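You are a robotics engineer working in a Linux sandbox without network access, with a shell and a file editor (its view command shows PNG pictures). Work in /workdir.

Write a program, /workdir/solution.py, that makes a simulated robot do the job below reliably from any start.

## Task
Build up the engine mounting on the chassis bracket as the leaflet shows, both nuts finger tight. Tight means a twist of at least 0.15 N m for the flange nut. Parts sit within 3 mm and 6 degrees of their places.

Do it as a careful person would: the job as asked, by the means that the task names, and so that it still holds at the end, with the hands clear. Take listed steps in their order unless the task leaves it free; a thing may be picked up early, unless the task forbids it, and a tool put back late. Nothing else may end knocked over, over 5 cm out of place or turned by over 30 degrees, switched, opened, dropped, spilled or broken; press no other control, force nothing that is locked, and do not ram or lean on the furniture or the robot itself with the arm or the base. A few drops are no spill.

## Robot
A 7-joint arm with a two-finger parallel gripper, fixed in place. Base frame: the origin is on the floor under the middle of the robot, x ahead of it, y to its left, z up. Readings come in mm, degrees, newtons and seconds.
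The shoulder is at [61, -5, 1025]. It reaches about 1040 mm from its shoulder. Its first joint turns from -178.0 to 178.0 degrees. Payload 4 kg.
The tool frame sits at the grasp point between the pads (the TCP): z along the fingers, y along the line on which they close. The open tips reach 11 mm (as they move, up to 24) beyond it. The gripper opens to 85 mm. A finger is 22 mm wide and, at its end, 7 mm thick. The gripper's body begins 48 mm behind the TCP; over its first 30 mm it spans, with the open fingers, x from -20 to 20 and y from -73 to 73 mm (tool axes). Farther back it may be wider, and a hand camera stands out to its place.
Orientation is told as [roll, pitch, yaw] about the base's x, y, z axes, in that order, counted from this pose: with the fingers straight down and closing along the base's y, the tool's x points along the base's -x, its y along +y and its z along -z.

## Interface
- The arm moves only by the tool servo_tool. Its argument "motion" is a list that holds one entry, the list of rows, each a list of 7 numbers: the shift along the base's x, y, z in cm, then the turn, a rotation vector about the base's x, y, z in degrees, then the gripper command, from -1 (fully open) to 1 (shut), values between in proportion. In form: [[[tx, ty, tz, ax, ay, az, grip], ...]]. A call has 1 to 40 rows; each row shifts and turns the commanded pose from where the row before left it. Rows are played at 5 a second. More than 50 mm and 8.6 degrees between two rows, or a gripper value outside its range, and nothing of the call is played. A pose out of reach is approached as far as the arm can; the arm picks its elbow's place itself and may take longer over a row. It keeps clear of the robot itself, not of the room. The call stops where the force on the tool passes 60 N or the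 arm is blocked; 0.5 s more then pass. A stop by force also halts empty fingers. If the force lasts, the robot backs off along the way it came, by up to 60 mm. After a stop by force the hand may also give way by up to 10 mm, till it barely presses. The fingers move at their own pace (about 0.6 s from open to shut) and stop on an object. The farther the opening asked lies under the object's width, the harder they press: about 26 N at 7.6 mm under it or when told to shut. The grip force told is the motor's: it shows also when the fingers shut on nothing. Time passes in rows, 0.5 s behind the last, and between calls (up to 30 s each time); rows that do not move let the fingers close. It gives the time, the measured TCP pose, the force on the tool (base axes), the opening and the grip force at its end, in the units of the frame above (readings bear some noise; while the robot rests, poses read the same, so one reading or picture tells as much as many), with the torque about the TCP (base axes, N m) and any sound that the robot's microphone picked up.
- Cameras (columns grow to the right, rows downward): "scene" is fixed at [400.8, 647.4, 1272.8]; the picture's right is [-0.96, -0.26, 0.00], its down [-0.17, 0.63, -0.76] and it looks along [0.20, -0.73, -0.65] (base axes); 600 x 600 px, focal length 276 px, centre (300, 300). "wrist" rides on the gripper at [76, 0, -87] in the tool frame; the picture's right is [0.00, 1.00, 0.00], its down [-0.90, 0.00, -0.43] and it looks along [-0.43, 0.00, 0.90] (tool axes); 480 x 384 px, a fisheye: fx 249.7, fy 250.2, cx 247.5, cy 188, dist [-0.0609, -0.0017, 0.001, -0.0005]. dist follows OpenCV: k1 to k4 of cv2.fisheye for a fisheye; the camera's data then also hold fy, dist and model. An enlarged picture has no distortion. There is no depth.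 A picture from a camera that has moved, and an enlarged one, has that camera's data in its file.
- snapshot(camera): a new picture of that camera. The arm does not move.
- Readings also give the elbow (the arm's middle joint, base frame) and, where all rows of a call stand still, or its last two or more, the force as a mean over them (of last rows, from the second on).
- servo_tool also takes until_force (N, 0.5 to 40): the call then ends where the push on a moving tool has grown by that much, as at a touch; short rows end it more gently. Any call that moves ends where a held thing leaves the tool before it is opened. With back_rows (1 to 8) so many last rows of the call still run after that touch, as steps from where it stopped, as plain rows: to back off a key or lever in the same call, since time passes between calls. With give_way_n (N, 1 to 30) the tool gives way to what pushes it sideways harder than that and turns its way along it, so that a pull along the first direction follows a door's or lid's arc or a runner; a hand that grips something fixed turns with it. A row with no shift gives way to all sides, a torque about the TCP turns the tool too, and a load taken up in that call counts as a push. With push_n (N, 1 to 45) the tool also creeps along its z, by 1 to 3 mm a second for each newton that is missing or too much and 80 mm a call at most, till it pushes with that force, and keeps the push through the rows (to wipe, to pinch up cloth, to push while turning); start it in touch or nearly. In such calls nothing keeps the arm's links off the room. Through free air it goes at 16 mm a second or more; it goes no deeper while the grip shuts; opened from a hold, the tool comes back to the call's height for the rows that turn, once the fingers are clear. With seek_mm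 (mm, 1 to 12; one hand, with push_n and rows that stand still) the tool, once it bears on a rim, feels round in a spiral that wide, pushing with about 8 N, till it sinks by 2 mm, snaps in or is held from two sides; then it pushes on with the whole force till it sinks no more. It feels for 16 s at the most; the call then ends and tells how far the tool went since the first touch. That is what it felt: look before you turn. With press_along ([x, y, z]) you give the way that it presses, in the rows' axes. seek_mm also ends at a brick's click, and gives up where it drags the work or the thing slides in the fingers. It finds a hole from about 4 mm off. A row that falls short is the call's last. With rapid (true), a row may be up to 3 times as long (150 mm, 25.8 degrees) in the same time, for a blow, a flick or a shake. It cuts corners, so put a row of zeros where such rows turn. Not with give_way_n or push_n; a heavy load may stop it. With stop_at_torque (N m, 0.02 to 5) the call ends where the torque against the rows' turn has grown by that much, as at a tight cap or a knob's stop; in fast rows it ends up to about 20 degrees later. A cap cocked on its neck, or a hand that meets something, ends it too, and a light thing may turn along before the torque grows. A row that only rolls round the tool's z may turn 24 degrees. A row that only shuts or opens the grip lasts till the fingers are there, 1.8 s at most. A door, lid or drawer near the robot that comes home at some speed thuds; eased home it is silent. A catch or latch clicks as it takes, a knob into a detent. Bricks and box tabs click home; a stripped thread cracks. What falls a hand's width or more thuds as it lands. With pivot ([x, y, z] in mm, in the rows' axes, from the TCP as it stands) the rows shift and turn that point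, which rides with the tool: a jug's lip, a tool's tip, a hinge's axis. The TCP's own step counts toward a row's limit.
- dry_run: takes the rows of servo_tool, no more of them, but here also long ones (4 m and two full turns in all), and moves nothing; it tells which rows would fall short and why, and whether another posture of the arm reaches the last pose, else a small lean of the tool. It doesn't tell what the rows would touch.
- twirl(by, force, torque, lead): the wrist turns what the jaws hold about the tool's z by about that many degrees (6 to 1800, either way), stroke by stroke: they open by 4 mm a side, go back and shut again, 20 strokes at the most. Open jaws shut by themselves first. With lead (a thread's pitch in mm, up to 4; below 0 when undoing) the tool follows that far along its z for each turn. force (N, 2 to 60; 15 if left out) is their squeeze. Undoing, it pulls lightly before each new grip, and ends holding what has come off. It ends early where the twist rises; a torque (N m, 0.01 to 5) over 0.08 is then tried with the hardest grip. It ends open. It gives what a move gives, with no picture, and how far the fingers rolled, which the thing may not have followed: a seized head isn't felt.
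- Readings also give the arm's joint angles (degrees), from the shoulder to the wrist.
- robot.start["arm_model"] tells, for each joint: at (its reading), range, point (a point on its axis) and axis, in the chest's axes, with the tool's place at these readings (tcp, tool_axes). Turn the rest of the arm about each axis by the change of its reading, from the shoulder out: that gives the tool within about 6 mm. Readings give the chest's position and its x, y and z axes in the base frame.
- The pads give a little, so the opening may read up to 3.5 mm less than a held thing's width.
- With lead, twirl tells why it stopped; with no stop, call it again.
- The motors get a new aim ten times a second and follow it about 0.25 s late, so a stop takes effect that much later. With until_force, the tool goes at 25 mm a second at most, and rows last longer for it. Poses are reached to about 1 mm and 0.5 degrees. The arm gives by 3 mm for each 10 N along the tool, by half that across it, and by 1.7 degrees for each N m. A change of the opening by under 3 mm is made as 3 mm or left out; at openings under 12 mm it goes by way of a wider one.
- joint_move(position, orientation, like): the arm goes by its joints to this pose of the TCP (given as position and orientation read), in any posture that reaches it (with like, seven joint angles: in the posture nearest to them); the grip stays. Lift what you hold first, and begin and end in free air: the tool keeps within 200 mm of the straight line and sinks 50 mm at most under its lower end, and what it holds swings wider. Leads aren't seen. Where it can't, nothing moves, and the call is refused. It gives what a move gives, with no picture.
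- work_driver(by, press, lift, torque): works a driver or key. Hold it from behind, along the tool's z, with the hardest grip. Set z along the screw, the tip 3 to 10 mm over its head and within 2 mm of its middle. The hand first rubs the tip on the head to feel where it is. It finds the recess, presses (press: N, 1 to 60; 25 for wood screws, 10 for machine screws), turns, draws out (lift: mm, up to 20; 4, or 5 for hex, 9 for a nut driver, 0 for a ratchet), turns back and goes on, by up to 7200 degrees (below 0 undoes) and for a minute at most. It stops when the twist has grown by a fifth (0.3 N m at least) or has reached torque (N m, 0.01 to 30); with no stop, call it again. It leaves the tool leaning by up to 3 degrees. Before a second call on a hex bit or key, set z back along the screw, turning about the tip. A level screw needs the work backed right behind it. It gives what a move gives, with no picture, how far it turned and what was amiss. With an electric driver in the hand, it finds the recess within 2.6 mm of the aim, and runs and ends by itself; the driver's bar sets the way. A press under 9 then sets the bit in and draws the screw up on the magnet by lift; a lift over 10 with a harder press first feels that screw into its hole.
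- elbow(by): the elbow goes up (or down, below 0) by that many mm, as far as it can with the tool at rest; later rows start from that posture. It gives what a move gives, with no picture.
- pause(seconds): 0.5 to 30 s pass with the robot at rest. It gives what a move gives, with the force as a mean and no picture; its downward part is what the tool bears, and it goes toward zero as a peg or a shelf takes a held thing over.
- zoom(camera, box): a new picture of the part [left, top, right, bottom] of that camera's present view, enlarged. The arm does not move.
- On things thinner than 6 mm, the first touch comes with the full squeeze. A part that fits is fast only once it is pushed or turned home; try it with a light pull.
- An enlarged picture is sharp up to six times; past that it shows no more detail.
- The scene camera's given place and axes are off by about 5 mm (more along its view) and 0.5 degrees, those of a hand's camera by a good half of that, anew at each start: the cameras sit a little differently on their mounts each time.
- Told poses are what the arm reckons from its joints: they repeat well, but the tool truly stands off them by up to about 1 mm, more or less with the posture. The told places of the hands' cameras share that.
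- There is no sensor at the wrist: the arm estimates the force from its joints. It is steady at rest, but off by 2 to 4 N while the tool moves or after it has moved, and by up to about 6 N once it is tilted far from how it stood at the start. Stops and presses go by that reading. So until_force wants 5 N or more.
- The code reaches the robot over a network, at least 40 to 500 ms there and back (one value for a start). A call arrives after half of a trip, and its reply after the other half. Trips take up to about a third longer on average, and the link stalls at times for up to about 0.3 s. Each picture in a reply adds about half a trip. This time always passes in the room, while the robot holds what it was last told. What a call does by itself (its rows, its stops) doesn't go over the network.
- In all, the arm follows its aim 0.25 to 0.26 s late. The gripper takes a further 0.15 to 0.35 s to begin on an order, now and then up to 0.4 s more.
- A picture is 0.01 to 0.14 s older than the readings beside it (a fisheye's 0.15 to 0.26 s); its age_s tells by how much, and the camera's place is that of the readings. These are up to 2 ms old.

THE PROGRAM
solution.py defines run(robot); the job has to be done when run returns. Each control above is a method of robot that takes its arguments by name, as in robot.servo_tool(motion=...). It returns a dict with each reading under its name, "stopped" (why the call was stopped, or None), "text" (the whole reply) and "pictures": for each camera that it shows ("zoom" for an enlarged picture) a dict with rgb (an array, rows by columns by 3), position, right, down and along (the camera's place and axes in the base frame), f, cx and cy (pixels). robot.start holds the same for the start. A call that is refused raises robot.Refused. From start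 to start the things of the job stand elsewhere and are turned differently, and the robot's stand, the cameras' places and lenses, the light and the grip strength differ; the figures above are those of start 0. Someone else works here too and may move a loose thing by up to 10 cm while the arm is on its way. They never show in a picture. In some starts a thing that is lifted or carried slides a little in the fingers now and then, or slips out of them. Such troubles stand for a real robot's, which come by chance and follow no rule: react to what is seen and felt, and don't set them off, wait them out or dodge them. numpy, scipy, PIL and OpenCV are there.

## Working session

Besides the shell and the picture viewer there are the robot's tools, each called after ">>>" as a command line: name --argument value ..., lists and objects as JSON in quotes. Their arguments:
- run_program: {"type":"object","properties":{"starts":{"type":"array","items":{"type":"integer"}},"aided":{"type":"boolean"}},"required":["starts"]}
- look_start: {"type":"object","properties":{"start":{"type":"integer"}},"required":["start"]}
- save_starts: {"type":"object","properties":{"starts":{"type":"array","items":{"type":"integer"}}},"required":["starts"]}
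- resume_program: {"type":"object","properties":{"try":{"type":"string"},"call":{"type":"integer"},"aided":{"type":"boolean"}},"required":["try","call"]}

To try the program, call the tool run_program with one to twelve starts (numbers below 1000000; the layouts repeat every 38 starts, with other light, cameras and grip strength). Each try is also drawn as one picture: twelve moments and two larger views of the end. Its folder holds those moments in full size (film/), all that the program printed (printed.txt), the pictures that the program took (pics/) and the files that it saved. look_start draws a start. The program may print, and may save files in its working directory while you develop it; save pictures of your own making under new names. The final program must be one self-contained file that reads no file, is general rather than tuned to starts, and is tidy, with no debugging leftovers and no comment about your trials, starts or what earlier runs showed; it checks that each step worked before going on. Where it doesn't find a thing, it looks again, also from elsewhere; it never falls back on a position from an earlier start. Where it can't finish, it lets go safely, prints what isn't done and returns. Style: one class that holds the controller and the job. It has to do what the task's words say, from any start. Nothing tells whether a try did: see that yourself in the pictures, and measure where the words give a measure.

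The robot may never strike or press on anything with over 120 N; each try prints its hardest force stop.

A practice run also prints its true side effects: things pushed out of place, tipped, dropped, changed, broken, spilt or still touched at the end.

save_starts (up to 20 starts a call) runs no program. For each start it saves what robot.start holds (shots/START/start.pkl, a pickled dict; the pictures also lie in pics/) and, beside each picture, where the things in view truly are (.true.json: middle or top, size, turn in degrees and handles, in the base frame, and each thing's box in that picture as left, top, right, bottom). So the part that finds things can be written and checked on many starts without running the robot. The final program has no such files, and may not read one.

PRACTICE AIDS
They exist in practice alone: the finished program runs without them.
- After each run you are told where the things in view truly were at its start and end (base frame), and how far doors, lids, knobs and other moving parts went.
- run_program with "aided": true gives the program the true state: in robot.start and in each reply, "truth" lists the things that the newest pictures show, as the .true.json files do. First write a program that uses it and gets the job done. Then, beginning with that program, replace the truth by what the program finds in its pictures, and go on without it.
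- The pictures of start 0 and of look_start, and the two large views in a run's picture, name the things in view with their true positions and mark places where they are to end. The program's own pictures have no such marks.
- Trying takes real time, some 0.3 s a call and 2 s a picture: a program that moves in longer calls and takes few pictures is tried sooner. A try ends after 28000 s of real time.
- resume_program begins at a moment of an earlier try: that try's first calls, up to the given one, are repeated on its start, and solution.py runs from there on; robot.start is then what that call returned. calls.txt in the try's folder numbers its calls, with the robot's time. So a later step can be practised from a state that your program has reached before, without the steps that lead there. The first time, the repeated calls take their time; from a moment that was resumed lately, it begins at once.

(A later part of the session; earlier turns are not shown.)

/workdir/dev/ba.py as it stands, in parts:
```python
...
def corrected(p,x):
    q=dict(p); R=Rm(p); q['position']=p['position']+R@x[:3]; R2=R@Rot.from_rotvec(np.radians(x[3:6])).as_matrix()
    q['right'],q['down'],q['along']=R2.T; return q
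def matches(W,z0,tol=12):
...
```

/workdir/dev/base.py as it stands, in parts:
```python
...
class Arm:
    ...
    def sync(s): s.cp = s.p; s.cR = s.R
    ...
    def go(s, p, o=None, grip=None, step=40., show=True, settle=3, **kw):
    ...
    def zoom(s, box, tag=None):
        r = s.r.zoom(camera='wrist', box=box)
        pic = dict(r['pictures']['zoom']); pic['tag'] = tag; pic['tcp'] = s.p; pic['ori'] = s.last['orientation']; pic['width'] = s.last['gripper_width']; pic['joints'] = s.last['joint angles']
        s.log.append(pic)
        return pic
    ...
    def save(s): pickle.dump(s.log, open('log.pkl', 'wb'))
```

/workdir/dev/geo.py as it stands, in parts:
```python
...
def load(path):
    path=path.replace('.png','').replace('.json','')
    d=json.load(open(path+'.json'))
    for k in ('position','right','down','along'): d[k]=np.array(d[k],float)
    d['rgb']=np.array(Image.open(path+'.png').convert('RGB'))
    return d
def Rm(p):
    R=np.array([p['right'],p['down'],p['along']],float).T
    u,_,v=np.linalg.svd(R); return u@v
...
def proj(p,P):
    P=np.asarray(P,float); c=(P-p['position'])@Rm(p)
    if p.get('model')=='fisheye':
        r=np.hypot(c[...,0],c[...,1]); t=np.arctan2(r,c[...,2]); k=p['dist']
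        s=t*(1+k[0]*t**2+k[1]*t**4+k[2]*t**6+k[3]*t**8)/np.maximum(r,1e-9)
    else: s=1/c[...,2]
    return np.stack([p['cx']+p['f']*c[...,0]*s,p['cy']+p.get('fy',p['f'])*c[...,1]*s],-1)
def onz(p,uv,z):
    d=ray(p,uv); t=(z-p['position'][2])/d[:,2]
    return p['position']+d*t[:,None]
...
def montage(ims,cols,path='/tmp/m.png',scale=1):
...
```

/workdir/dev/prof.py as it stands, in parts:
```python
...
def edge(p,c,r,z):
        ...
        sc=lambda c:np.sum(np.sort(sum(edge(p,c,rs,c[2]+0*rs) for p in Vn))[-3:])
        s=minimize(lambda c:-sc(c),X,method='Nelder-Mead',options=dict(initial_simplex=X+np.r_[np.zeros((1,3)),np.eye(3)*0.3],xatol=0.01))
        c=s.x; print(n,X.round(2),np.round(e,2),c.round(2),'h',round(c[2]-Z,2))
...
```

View /tmp/m.png

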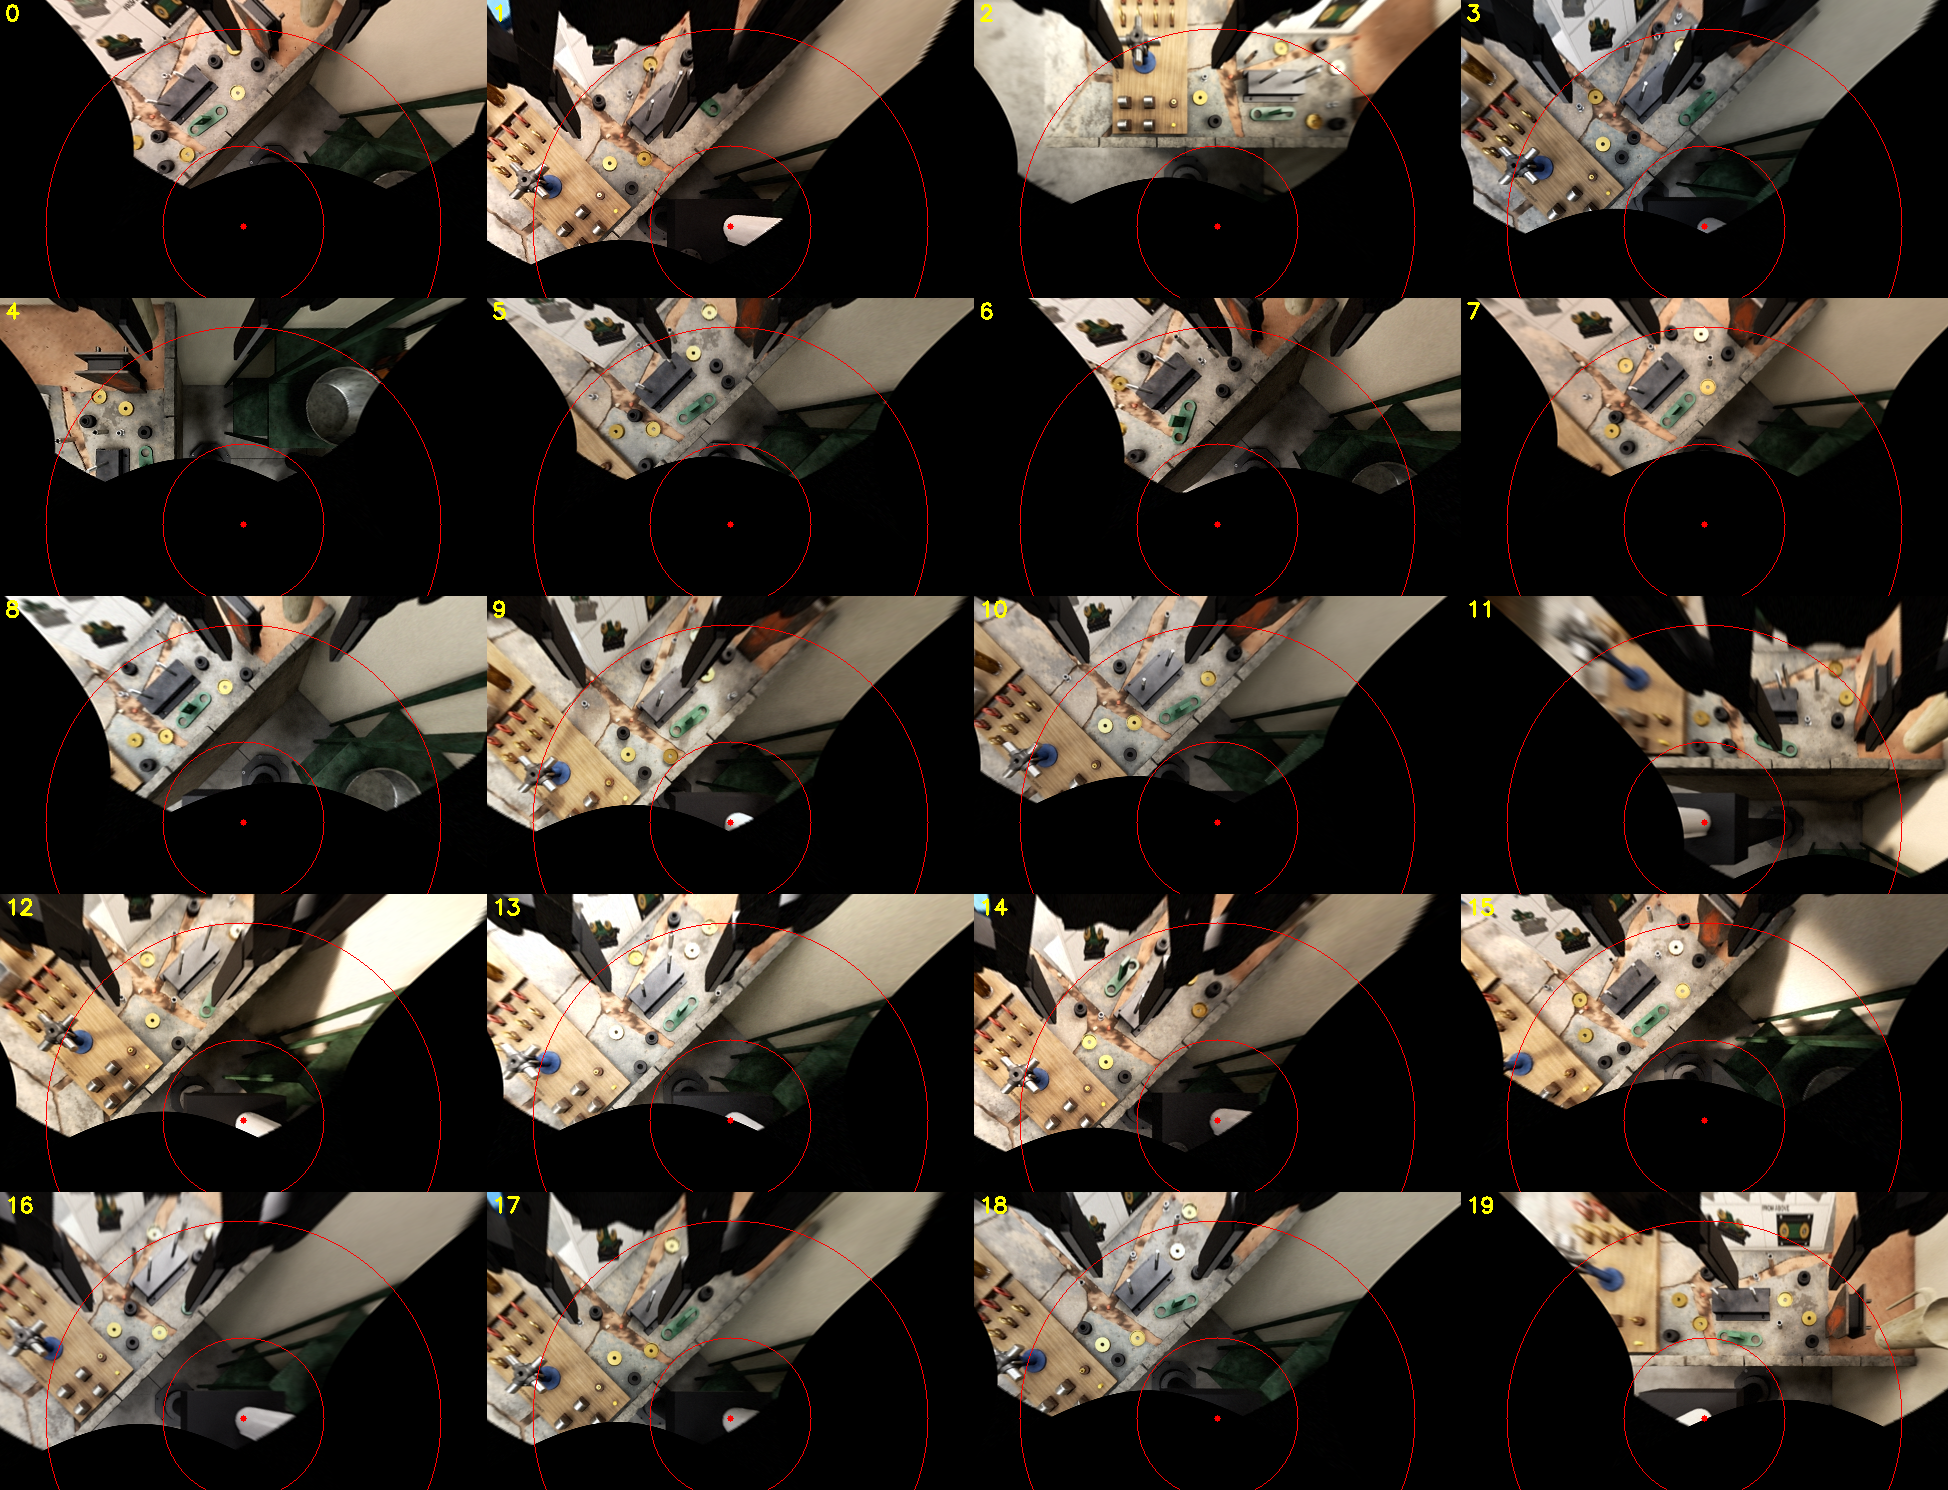

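```bash
cd /workdir; cat dev/base.py > solution.py; cat >> solution.py <<'EOF'
def run(robot):
    a = Arm(robot)
    sc = robot.start['pictures']['scene']
    def szoom(P, half):
        c = np.array([(np.array(P) - sc['position']) @ sc[k] for k in ('right', 'down', 'along')])
        u, v = 300 + sc['f'] * c[0] / c[2], 300 + sc['f'] * c[1] / c[2]; h = half * sc['f'] / c[2]
        p = robot.zoom(camera='scene', box=[int(max(0, u - h)), int(max(0, v - h)), int(u + h), int(v + h)])['pictures']['zoom']
        p = dict(p); p['tag'] = 'hand'; p['tcp'] = a.p; p['ori'] = a.last['orientation']; p['width'] = a.last['gripper_width']; a.log.append(p)
    for yaw, g in ((90, -1), (90, -0.4), (90, 0.4), (180, 0.4), (135, -0.4)):
        a.go([430, 150, 1130], [0, 0, yaw], grip=g, settle=5)
        szoom(a.p + [0, 0, 80], 130)
    c = np.array([551.5, 206.5, 0])
    for o, z in (([0, 0, 135], 860), ([0, 0, 225], 860), ([0, 0, 315], 860)):
        a.go(c + [0, 0, 900], None); 
        if o[2] > 200: a.go(c + [0, 0, 900], [0, 0, o[2] - 45])
        a.go(c + [0, 0, z], o, grip=-1)
        a.zoom([130, 30, 370, 230], 'wide')
    for o in ([0, 25, 315], [0, -25, 315], [0, -25, 225], [0, 20, 225], [25, 0, 225], [-25, 0, 225]):
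        a.go(c + [-30, -30, 900], o)
        a.zoom([130, 30, 370, 230], 'wide')
    a.go(c + [0, 0, 900], [0, 0, 135])
    for g in (-1, -0.6, -0.3, 0, 0.3, 0.6, 1):
        a.go(a.cp, grip=g, settle=6)
        a.zoom([130, 200, 370, 340], 'fingers')
    for g in (1, -0.3):
        a.go(c + [0, 0, 790], grip=g, settle=5)
        r = a.go(c + [0, 0, 755], until_force=6, settle=0, step=2)
        print(r['text'])
        a.last = robot.pause(seconds=0.5); print(a.last['position'], a.last['mean force']); a.sync()
        for k in range(3):
            a.go(a.cp + [0, 0, 1]); print(a.last['mean force'])
        a.go(c + [0, 0, 790])
    a.go(c + [0, 0, 900])
    print(robot.dry_run(motion=[[[30, -15, -12, 0, 0, 0, -1]]]))
    print(robot.dry_run(motion=[[[3, -1, -2, 0, 0, 0, -1]]]))
    a.save()
EOF
```

```text
(no output)
```

>>> run_program --starts '[0]'

```text
start 0: the program ran to its end; ended at 119 s after 65 calls; force stops 0; side effects: none; picture: runs/008_start0/film.png
truly, at the start (base frame, mm): 
truly, at the end (base frame, mm): 
 206.5 790. ] None -> [551.6, 206.8, 789.8] [-0.1, -0.1, 135.1] [-1.2, -0.5, 1.4] 56.1 None t 103.6 [30.3, 46.6, 13.0, 87.3, -13.0, 47.5, -57.3]
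go [551.5 206.5 755. ] None -> [551.5, 207.1, 767.6] [0.0, -0.1, 135.1] [-2.0, 0.2, 3.1] 56.1 stopped in row 15: the force on the tool changed by as much as was asked; the commanded pose now lies on the row's line, as far along as the tool got t 107.5 [30.1, 48.8, 12.6, 87.9, -13.5, 44.9, -57.0]
time: 107.5
position: [551.5, 207.1, 767.6]
orientation: [0.0, -0.1, 135.1]
force: [-2.0, 0.2, 3.1]
ft_torque: [-0.02, -0.26, -0.07]
gripper_width: 56.1
grip_force: 0.0
joint angles: [30.1, 48.8, 12.6, 87.9, -13.5, 44.9, -57.0]
elbow: [336.9, 154.1, 1301.0]
joints allow a turn about the tool's z of: [150.0, -290.0]
chest position: [-0.0, 0.1, 1024.8]
chest axes: [[1.0, 0.0, 0.0], [0.0, 1.0, 0.0], [0.0, 0.0, 1.0]]
stopped in row 15: the force on the tool changed by as much as was asked; the commanded pose now lies on the row's line, as far along as the tool got
[551.6, 207.1, 767.6] [-2.18, 0.25, 3.04]
go [551.6 207.1 768.6] None -> [551.6, 207.2, 768.6] [-0.1, -0.1, 135.1] [-2.1, 0.4, 1.6] 56.1 None t 110.5 [30.0, 48.6, 12.6, 87.9, -13.5, 45.0, -56.9]
[-2.19, 0.34, 1.9]
go [551.6 207.1 769.6] None -> [551.7, 207.2, 769.7] [-0.1, -0.1, 135.1] [-2.5, 0.3, 1.3] 56.1 None t 112.2 [30.1, 48.5, 12.6, 87.8, -13.5, 45.1, -57.0]
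[-2.48, 0.26, 1.43]
go [551.6 207.1 770.6] None -> [551.7, 207.0, 771.0] [-0.1, -0.1, 135.1] [-2.5, 1.0, 1.1] 56.1 None t 113.9 [30.1, 48.5, 12.6, 87.8, -13.5, 45.2, -57.0]
[-2.71, 0.69, 1.28]
go [551.5 206.5 790. ] None -> [551.4, 206.2, 790.1] [-0.1, -0.1, 135.1] [-1.6, 0.8, 2.0] 56.1 None t 115.7 [30.3, 46.6, 13.0, 87.4, -13.0, 47.5, -57.3]
go [551.5 206.5 900. ] None -> [551.6, 206.1, 900.5] [-0.1, -0.1, 135.1] [-1.9, -0.8, 0.1] 56.1 None t 117.8 [31.2, 37.7, 15.0, 81.2, -10.4, 62.4, -59.3]
{'stopped': None, 'text': 'would fall short: row 1 (row 1: joint 4 at its end (1 is at the shoulder); short by 78.0 mm and 0.0 degrees; no clear posture reaches the last pose from here; it does with the tool turned by [21.0, -21.0, 0.0] degrees about the base axes)', 'would fall short': 'row 1 (row 1: joint 4 at its end (1 is at the shoulder); short by 78.0 mm and 0.0 degrees; no clear posture reaches the last pose from here; it does with the tool turned by [21.0, -21.0, 0.0] degrees about the base axes)', 'pictures': {}}
{'stopped': None, 'text': 'every row is in reach', 'every row is in reach': '', 'pictures': {}}
```

```bash
cd /workdir; D=$(ls -d runs/* | tail -1); cut -c1-220 $D/printed.txt | head -70; cd dev; python - <<EOF
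from geo import *
import pickle
L=pickle.load(open('../$D/log.pkl','rb'))
montage([p['rgb'] for p in L if p['tag'] in('hand',)],3,'/tmp/m0.png')
montage([p['rgb'] for p in L if p['tag'] in('fingers','wide')],4,'/tmp/m1.png')
EOF
```

```text
go [ 430  150 1130] [0, 0, 90] -> [429.3, 149.7, 1130.8] [0.2, 0.2, 90.2] [-2.6, -0.1, 2.7] 85.1 None t 4.1 [35.2, 11.6, 17.3, 78.1, -3.3, 91.0, -108.1]
go [ 430  150 1130] [0, 0, 90] -> [429.3, 149.7, 1130.8] [0.2, 0.2, 90.2] [-2.5, 0.1, 3.1] 59.2 None t 7.2 [35.2, 11.6, 17.3, 78.1, -3.3, 91.0, -108.1]
go [ 430  150 1130] [0, 0, 90] -> [429.3, 149.7, 1130.8] [0.2, 0.2, 90.2] [-2.5, 0.0, 3.1] 25.3 None t 10.2 [35.2, 11.6, 17.3, 78.1, -3.3, 91.0, -108.1]
go [ 430  150 1130] [0, 0, 180] -> [430.1, 149.8, 1130.4] [0.1, -0.2, 179.9] [-1.0, 0.1, 1.5] 25.3 None t 15.0 [25.8, 11.7, 5.2, 77.7, -1.0, 90.9, -20.9]
go [ 430  150 1130] [0, 0, 135] -> [430.1, 149.9, 1130.3] [0.0, -0.3, 134.9] [-2.1, -1.4, 0.5] 60.1 None t 18.7 [29.7, 11.6, 10.4, 77.9, -2.3, 90.8, -64.6]
go [551.5 206.5 900. ] None -> [551.6, 206.7, 899.8] [0.0, -0.3, 134.9] [-0.7, 1.1, 1.4] 60.1 None t 22.2 [28.9, 37.7, 11.0, 80.9, -7.8, 62.3, -61.6]
go [551.5 206.5 860. ] [0, 0, 135] -> [551.6, 206.6, 859.9] [0.0, -0.3, 134.9] [-2.4, 0.4, 2.4] 85.1 None t 23.9 [28.7, 40.5, 10.6, 83.8, -8.5, 56.6, -61.0]
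go [551.5 206.5 900. ] None -> [551.8, 206.8, 900.4] [0.0, -0.2, 134.9] [-1.7, -0.2, -1.8] 85.1 None t 26.1 [28.9, 37.7, 11.0, 80.8, -7.8, 62.3, -61.6]
go [551.5 206.5 900. ] [0, 0, 180] -> [551.6, 206.5, 900.2] [0.1, -0.1, -179.8] [-2.0, 0.6, 1.0] 85.1 None t 28.7 [22.4, 37.6, -0.4, 80.5, 0.3, 61.9, -22.7]
go [551.5 206.5 860. ] [0, 0, 225] -> [551.4, 206.2, 859.8] [0.0, -0.2, -135.1] [-0.7, -0.1, 1.8] 85.1 None t 31.4 [16.0, 41.3, -11.6, 83.2, 9.2, 56.6, 15.0]
go [551.5 206.5 900. ] None -> [551.6, 206.5, 900.2] [0.0, -0.1, -135.2] [-2.4, 0.4, 2.7] 85.1 None t 33.7 [15.7, 38.4, -12.1, 80.2, 8.5, 62.3, 15.6]
go [551.5 206.5 900. ] [0, 0, 270] -> [551.7, 206.6, 900.1] [0.3, -0.2, -90.1] [0.4, 0.3, 0.1] 85.1 None t 36.4 [9.5, 39.8, -23.4, 80.3, 16.9, 63.1, 54.2]
go [551.5 206.5 860. ] [0, 0, 315] -> [551.6, 206.2, 859.9] [0.0, 0.1, -45.1] [-1.4, 0.1, 1.6] 85.1 None t 39.1 [4.0, 45.3, -33.6, 82.7, 26.9, 60.2, 91.7]
go [521.5 176.5 900. ] [0, 25, 315] -> [521.8, 176.7, 899.8] [-0.1, 25.0, -45.1] [-0.9, -1.7, 0.2] 85.1 None t 42.0 [-13.6, 51.0, -44.9, 75.1, 10.8, 75.0, 109.4]
go [521.5 176.5 900. ] [0, -25, 315] -> [521.8, 176.8, 899.8] [-0.2, -24.8, -45.0] [-2.9, 0.8, 0.7] 85.1 None t 45.5 [20.3, 33.7, -23.4, 98.4, 46.1, 57.7, 66.9]
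go [521.5 176.5 900. ] [0, -25, 225] -> [521.9, 176.5, 899.9] [0.0, -25.2, -134.9] [-1.1, -0.1, 1.4] 85.1 None t 50.0 [22.4, 50.7, -7.7, 60.6, 13.0, 93.4, 14.5]
go [521.5 176.5 900. ] [0, 20, 225] -> [521.6, 175.9, 899.7] [0.0, 20.0, -134.8] [-1.4, -1.6, 2.8] 85.1 None t 53.2 [-1.0, 26.1, -21.1, 109.0, -0.6, 28.6, 29.0]
go [521.5 176.5 900. ] [25, 0, 225] -> [521.3, 176.4, 899.5] [25.1, 0.2, -134.8] [-1.1, -0.2, 1.2] 85.1 None t 56.1 [40.0, 31.0, 6.0, 100.0, 29.4, 48.3, -9.5]
go [521.5 176.5 900. ] [-25, 0, 225] -> [521.9, 176.6, 899.7] [-24.9, -0.2, -135.0] [-0.7, -0.4, 1.3] 85.1 None t 59.6 [-0.2, 44.3, -16.3, 75.7, -9.9, 75.2, 35.6]
go [551.5 206.5 900. ] [0, 0, 135] -> [551.4, 206.6, 899.5] [-0.3, 0.0, 135.0] [-0.6, -0.8, 0.8] 85.1 None t 64.1 [31.4, 37.6, 15.1, 81.6, -10.5, 61.9, -59.4]
go [551.5 206.5 900. ] None -> [551.5, 206.5, 899.7] [-0.3, 0.0, 135.1] [-0.4, -0.6, 1.0] 85.1 None t 66.5 [31.4, 37.6, 15.1, 81.6, -10.5, 61.9, -59.4]
go [551.5 206.5 900. ] None -> [551.7, 206.8, 900.2] [-0.1, -0.1, 135.1] [-0.6, -0.1, 0.8] 68.0 None t 69.7 [31.3, 37.8, 15.1, 81.2, -10.5, 62.4, -59.4]
go [551.5 206.5 900. ] None -> [551.7, 206.8, 900.2] [-0.1, -0.1, 135.1] [-0.6, -0.3, 0.8] 55.2 None t 73.1 [31.3, 37.8, 15.1, 81.2, -10.5, 62.4, -59.4]
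go [551.5 206.5 900. ] None -> [551.7, 206.8, 900.2] [-0.1, -0.1, 135.1] [-0.7, -0.3, 0.8] 42.0 None t 76.5 [31.3, 37.8, 15.1, 81.2, -10.5, 62.4, -59.4]
go [551.5 206.5 900. ] None -> [551.7, 206.8, 900.2] [-0.1, -0.1, 135.1] [-0.6, -0.2, 0.9] 29.9 None t 79.5 [31.3, 37.8, 15.1, 81.2, -10.5, 62.4, -59.4]
go [551.5 206.5 900. ] None -> [551.7, 206.8, 900.2] [-0.1, -0.1, 135.1] [-0.8, -0.3, 0.9] 17.2 None t 82.8 [31.3, 37.8, 15.1, 81.2, -10.5, 62.4, -59.4]
go [551.5 206.5 900. ] None -> [551.7, 206.8, 900.2] [-0.1, -0.1, 135.1] [-0.7, -0.2, 0.7] 0.0 None t 86.1 [31.3, 37.8, 15.1, 81.2, -10.5, 62.4, -59.4]
go [551.5 206.5 790. ] None -> [551.6, 206.3, 789.5] [-0.1, -0.1, 135.1] [-1.5, 0.1, 0.8] 0.0 None t 89.1 [30.2, 46.6, 13.0, 87.4, -13.0, 47.4, -57.3]
go [551.5 206.5 755. ] None -> [551.6, 206.0, 772.0] [0.0, -0.1, 135.1] [-0.6, 0.1, 2.8] 0.0 stopped in row 12: the force on the tool changed by as much as was asked; the commanded pose now lies on the row's line, as far
time: 92.5
position: [551.6, 206.0, 772.0]
orientation: [0.0, -0.1, 135.1]
force: [-0.6, 0.1, 2.8]
ft_torque: [-0.09, 0.04, 0.03]
gripper_width: 0.0
grip_force: 15.9
joint angles: [29.9, 48.3, 12.6, 87.9, -13.4, 45.3, -56.9]
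elbow: [336.1, 153.1, 1304.0]
joints allow a turn about the tool's z of: [150.0, -290.0]
chest position: [-0.0, 0.1, 1024.8]
chest axes: [[1.0, 0.0, 0.0], [0.0, 1.0, 0.0], [0.0, 0.0, 1.0]]
stopped in row 12: the force on the tool changed by as much as was asked; the commanded pose now lies on the row's line, as far along as the tool got
[551.7, 206.0, 772.0] [-0.64, 0.02, 2.26]
go [551.7 206.  773. ] None -> [551.7, 206.6, 773.0] [-0.1, -0.1, 135.1] [-0.7, -0.5, 1.9] 0.0 None t 95.6 [30.1, 48.2, 12.6, 87.8, -13.4, 45.4, -57.0]
[-0.63, -0.46, 1.91]
go [551.7 206.  774. ] None -> [551.5, 206.5, 773.9] [-0.1, -0.1, 135.1] [-0.3, -0.2, 1.9] 0.0 None t 97.3 [30.1, 48.1, 12.7, 87.8, -13.4, 45.5, -57.0]
[-0.33, -0.24, 2.01]
go [551.7 206.  775. ] None -> [551.3, 206.7, 775.0] [-0.1, -0.1, 135.1] [-0.1, -0.3, 1.4] 0.0 None t 99.0 [30.1, 48.0, 12.7, 87.8, -13.3, 45.6, -57.0]
[-0.08, -0.19, 1.58]
go [551.5 206.5 790. ] None -> [551.7, 206.8, 789.8] [-0.1, -0.1, 135.1] [-1.3, -0.3, 1.4] 0.0 None t 100.6 [30.3, 46.6, 13.0, 87.3, -13.0, 47.5, -57.3]
go [551.5 206.5 790. ] None -> [551.6, 206.8, 789.8] [-0.1, -0.1, 135.1] [-1.2, -0.5, 1.4] 56.1 None t 103.6 [30.3, 46.6, 13.0, 87.3, -13.0, 47.5, -57.3]
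go [551.5 206.5 755. ] None -> [551.5, 207.1, 767.6] [0.0, -0.1, 135.1] [-2.0, 0.2, 3.1] 56.1 stopped in row 15: the force on the tool changed by as much as was asked; the commanded pose now lies on the row's line, as fa
time: 107.5
position: [551.5, 207.1, 767.6]
orientation: [0.0, -0.1, 135.1]
force: [-2.0, 0.2, 3.1]
ft_torque: [-0.02, -0.26, -0.07]
gripper_width: 56.1
grip_force: 0.0
joint angles: [30.1, 48.8, 12.6, 87.9, -13.5, 44.9, -57.0]
elbow: [336.9, 154.1, 1301.0]
joints allow a turn about the tool's z of: [150.0, -290.0]
chest position: [-0.0, 0.1, 1024.8]
chest axes: [[1.0, 0.0, 0.0], [0.0, 1.0, 0.0], [0.0, 0.0, 1.0]]
stopped in row 15: the force on the tool changed by as much as was asked; the commanded pose now lies on the row's line, as far along as the tool got
[551.6, 207.1, 767.6] [-2.18, 0.25, 3.04]
go [551.6 207.1 768.6] None -> [551.6, 207.2, 768.6] [-0.1, -0.1, 135.1] [-2.1, 0.4, 1.6] 56.1 None t 110.5 [30.0, 48.6, 12.6, 87.9, -13.5, 45.0, -56.9]
[-2.19, 0.34, 1.9]
go [551.6 207.1 769.6] None -> [551.7, 207.2, 769.7] [-0.1, -0.1, 135.1] [-2.5, 0.3, 1.3] 56.1 None t 112.2 [30.1, 48.5, 12.6, 87.8, -13.5, 45.1, -57.0]
[-2.48, 0.26, 1.43]
```

View /tmp/m0.png

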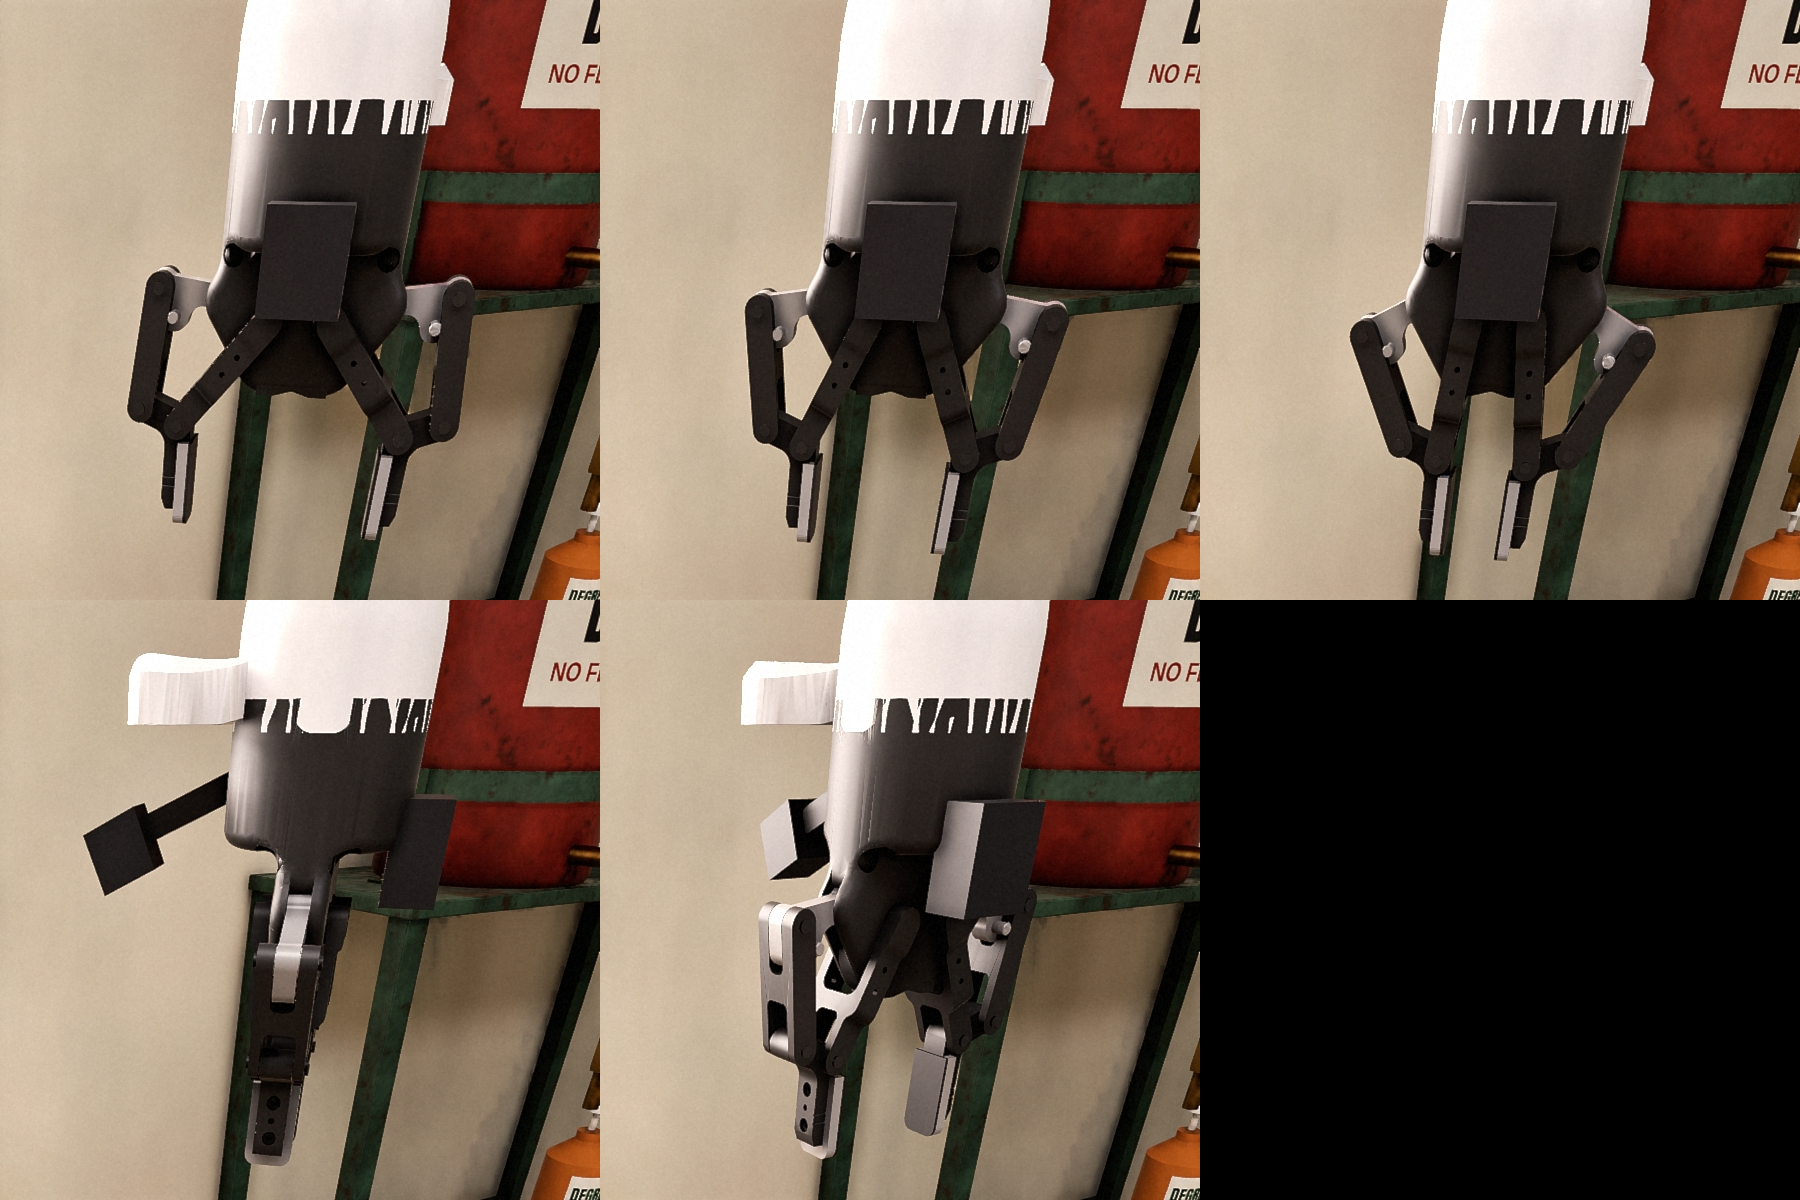

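```bash
cd /workdir/dev; cat > ba3.py <<'EOF'
from ba import *
L=pickle.load(open('../runs/008_start0/log.pkl','rb'))
W=[p for p in L if p['tag']=='wide']
M=matches(W,717.8,8)
x0=np.array([-.97,-1.38,-.66,.01,-.16,.21,717.76])
def res0(x):
    Q=[corrected(p,x[:6]) for p in W]
    return [(onz(Q[i],a,x[6])-onz(Q[j],b,x[6]))[:,:2] for i,j,a,b in M]
print(len(M),sum(len(m[2]) for m in M))
s=least_squares(lambda x:np.concatenate(res0(x)).ravel(),x0,loss='cauchy',f_scale=0.3)
print(s.x.round(2),np.median(abs(s.fun)))
Rc=np.array([[0, 1, 0], [-.9028, 0, -.4302], [-.4302, 0, .9028]]).T
print('tool frame',Rc@s.x[:3], Rc@x0[:3])
# fingers
R0 = np.diag([-1.0, 1.0, -1.0])
ims=[]
for p in L:
    if p['tag']=='fingers':
        q=corrected(p,s.x[:6]); 
        Rt=Rm(p)@Rc.T; tcp=p['position']-Rt@np.array([76,0,-87.])
        ys=np.arange(-55,55,1/8); zs=np.arange(35,-5,-1/8)
        Z,Y=np.meshgrid(zs,ys,indexing='ij')
        uv=(proj(q,tcp+np.stack([11+0*Y,Y,Z],-1)@Rt.T)-0.5).astype(np.float32)
        im=cv2.remap(p['rgb'],uv[...,0],uv[...,1],cv2.INTER_CUBIC)
        w=p['width']; tip=11+np.sqrt(57.15**2-(37.157-(85-w)/2)**2)-43.42
        cv2.line(im,(0,int((35-tip)*8)),(880,int((35-tip)*8)),(0,255,0),1)
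        for sgn in(-1,1): cv2.line(im,(int((55+sgn*w/2)*8),0),(int((55+sgn*w/2)*8),320),(0,255,0),1)
        ims.append(im); print(w, tcp-p['tcp'])
montage(ims,2)
EOF
time python ba3.py
```

```text
36 3925
[-1.0600e+00 -6.3000e-01 -2.5000e+00  0.0000e+00 -1.5000e-01  3.0000e-01
  7.1925e+02] 0.2017914189439125
tool frame [ 1.64300486 -1.05684468 -1.98403601] [ 1.529796 -0.97     -0.002172]
85.1 [ 0.31580361  0.06785945 -0.7259196 ]
68.0 [ 0.34014527  0.12957987 -0.87975701]
55.2 [ 0.34662723  0.13402358 -0.78102177]
42.0 [ 0.34014527  0.12957987 -0.77975701]
29.9 [ 0.34488586  0.13040229 -0.78218614]
17.2 [ 0.34014527  0.12957987 -0.77975701]
0.0 [ 0.34662723  0.13402358 -0.78102177]
real	0m3.233s
user	0m4.324s
sys	0m0.211s
```

View /tmp/m.png

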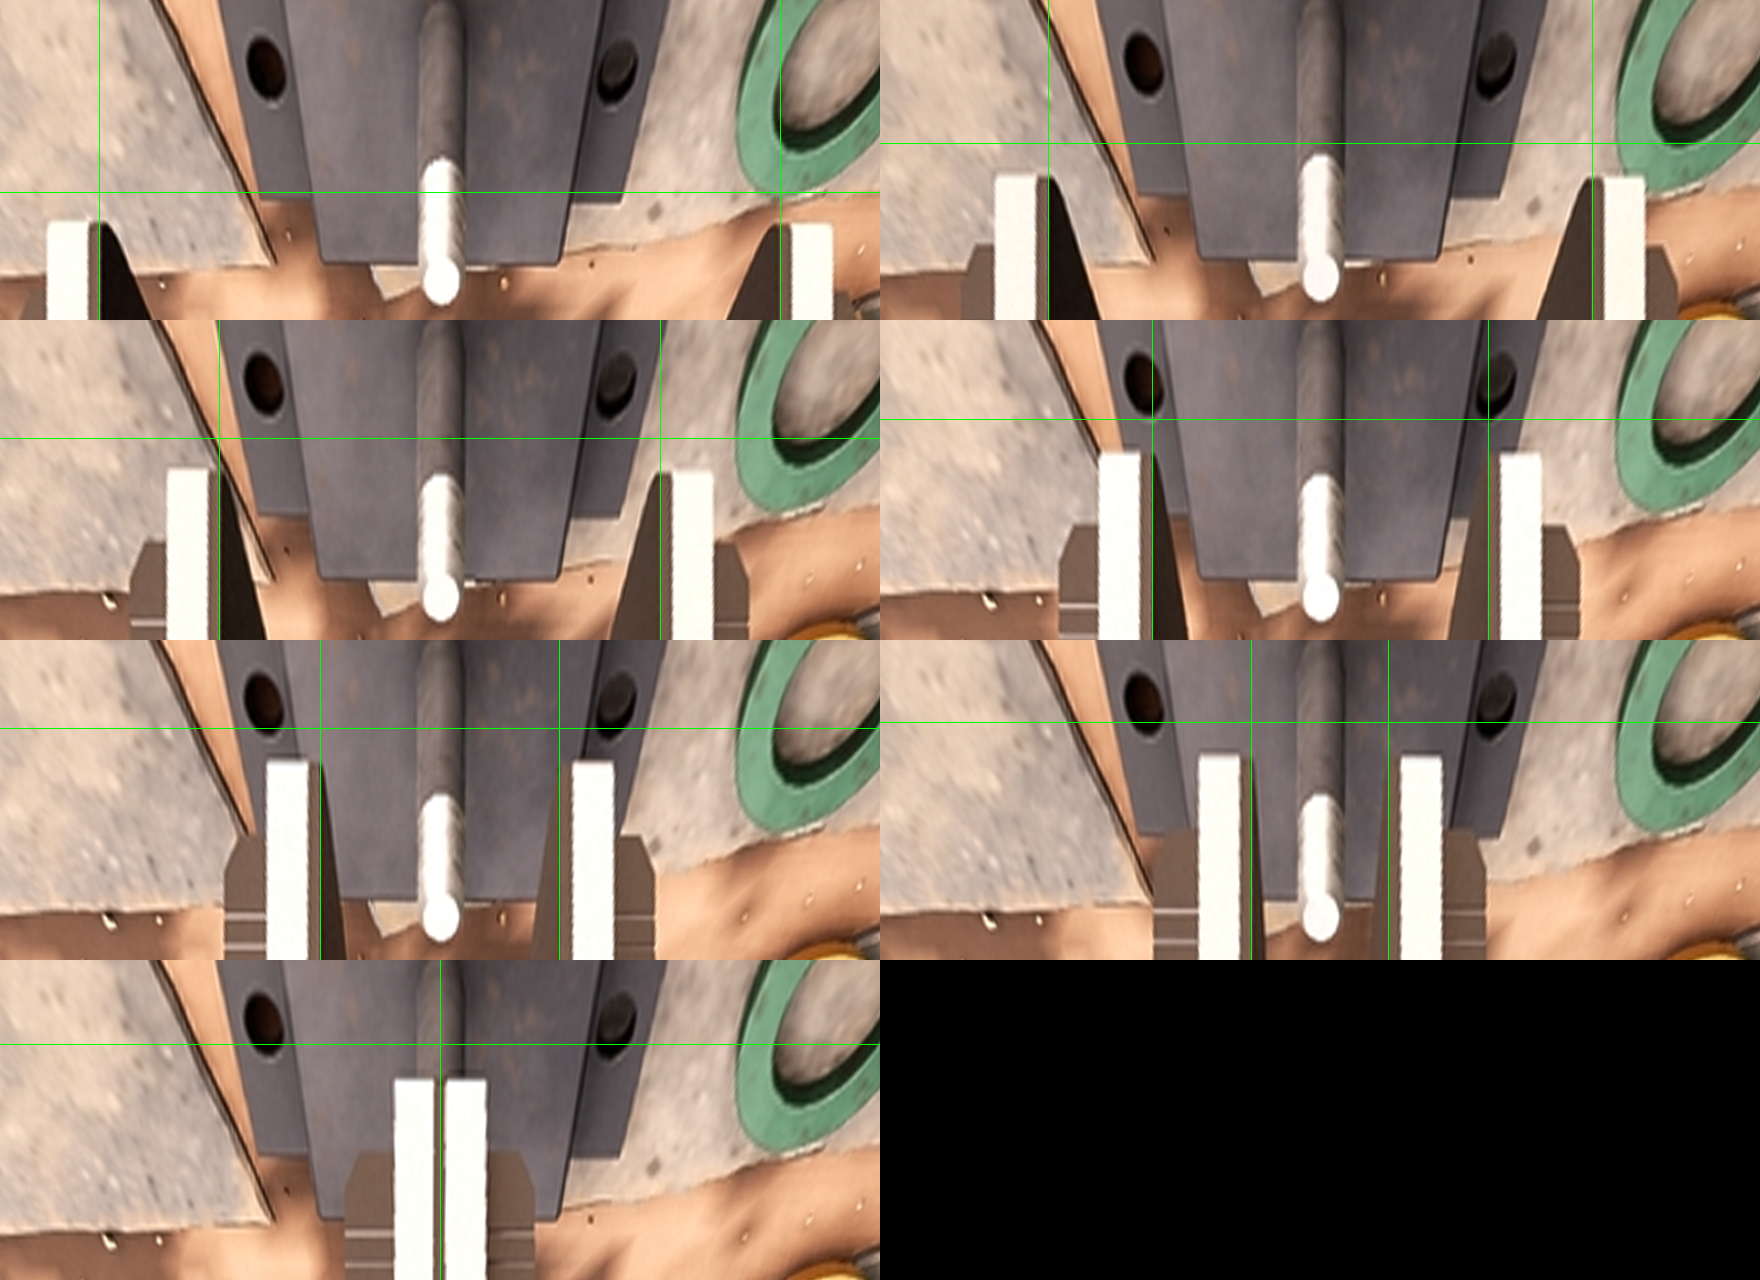

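```bash
cd /workdir/dev; python - <<'EOF'
from prof import *
V=pickle.load(open('V0.pkl','rb')); Z=717.68
def rect(p,c,ang,z,hx,hy,s=4):
    a=np.array([np.cos(ang),np.sin(ang),0]); b=np.array([-a[1],a[0],0])
    X,Y=np.meshgrid(np.arange(-hx,hx,1/s),np.arange(-hy,hy,1/s))
    uv=(proj(p,np.array([c[0],c[1],z])+X[...,None]*a+Y[...,None]*b)-0.5).astype(np.float32)
    return cv2.remap(p['rgb'],uv[...,0],uv[...,1],cv2.INTER_CUBIC)
F=V['foot']
h=[]
for uv in ([(137,247),(125,194),(265,106),(187,108)],[(338,283),(355,225),(228,297),(288,287)]):
    X,e=tri([(p,u) for p,u in zip(F,uv)])
    rs=np.arange(12,25,0.1)
    sc=lambda c:np.sum(np.sort(sum(edge(p,c,rs,c[2]+0*rs) for p in F))[-3:])
    c=minimize(lambda c:-sc(c),X,method='Nelder-Mead',options=dict(initial_simplex=X+np.r_[np.zeros((1,3)),np.eye(3)*0.5],xatol=0.01)).x
    s=sum(edge(p,c,rs,c[2]+0*rs) for p in F); print(c-[0,0,Z],rs[np.argmax(s)], rs[50+np.argmax(s[50:])]); h.append(c)
print('spacing',np.linalg.norm(h[0]-h[1]))
c=(h[0]+h[1])/2; d=h[1]-h[0]; ang=np.arctan2(d[1],d[0]); a=d/np.linalg.norm(d); b=np.array([-a[1],a[0],0])
for uv in ([(198,247),(200,254),(235,238),(238,233)],[(282,258),(288,264),(224,307),(264,304)],[(280,288),(286,287),(250,310),(281,300)],[(196,274),(197,275),(263,241),(212,240)]):
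    X,e=tri([(p,u) for p,u in zip(F[:2],uv[:2])]); print((X-c)@a,(X-c)@b,X[2]-Z,np.round(e,1))
X,e=tri([(p,u) for p,u in zip(V['stud2'][:1],[(0,0)])]*1+[(V['stud2'][1],(0,0))])
L=pickle.load(open('../runs/008_start0/log.pkl','rb'))
W=[corrected(p,np.array([-1.06,-.63,-2.5,0,-.15,.3])) for p in L if p['tag']=='wide']
ims=[]
for z in (4,28):
  for p in (W[3],W[6]):
    im=rect(p,(551.1,206),np.radians(135),719.25+z,110,75)
    for k in range(-100,101,20): cv2.line(im,(440+4*k,0),(440+4*k,600),(0,255,0),1)
    for k in range(-60,61,20): cv2.line(im,(0,300+4*k),(880,300+4*k),(0,255,0),1)
    ims.append(im)
montage(ims,2)
EOF
```

```text
[493.05194538 108.90937052 -52.0015496 ] 20.29999999999997 20.29999999999997
[428.88055276 145.62220424  63.19195388] 13.899999999999993 16.999999999999982
spacing 136.8771092387734
33.407042853424365 6.341251958632835 51.014914109909114 [0.6 0.6]
52.52124361936854 -1.1220254444670061 51.98667155158387 [0.3 0.3]
50.722318639720726 -7.402573046804894 52.12053711733472 [0.2 0.2]
31.358540462504592 1.0077968667312807 51.37015121152126 [0.5 0.5]
```

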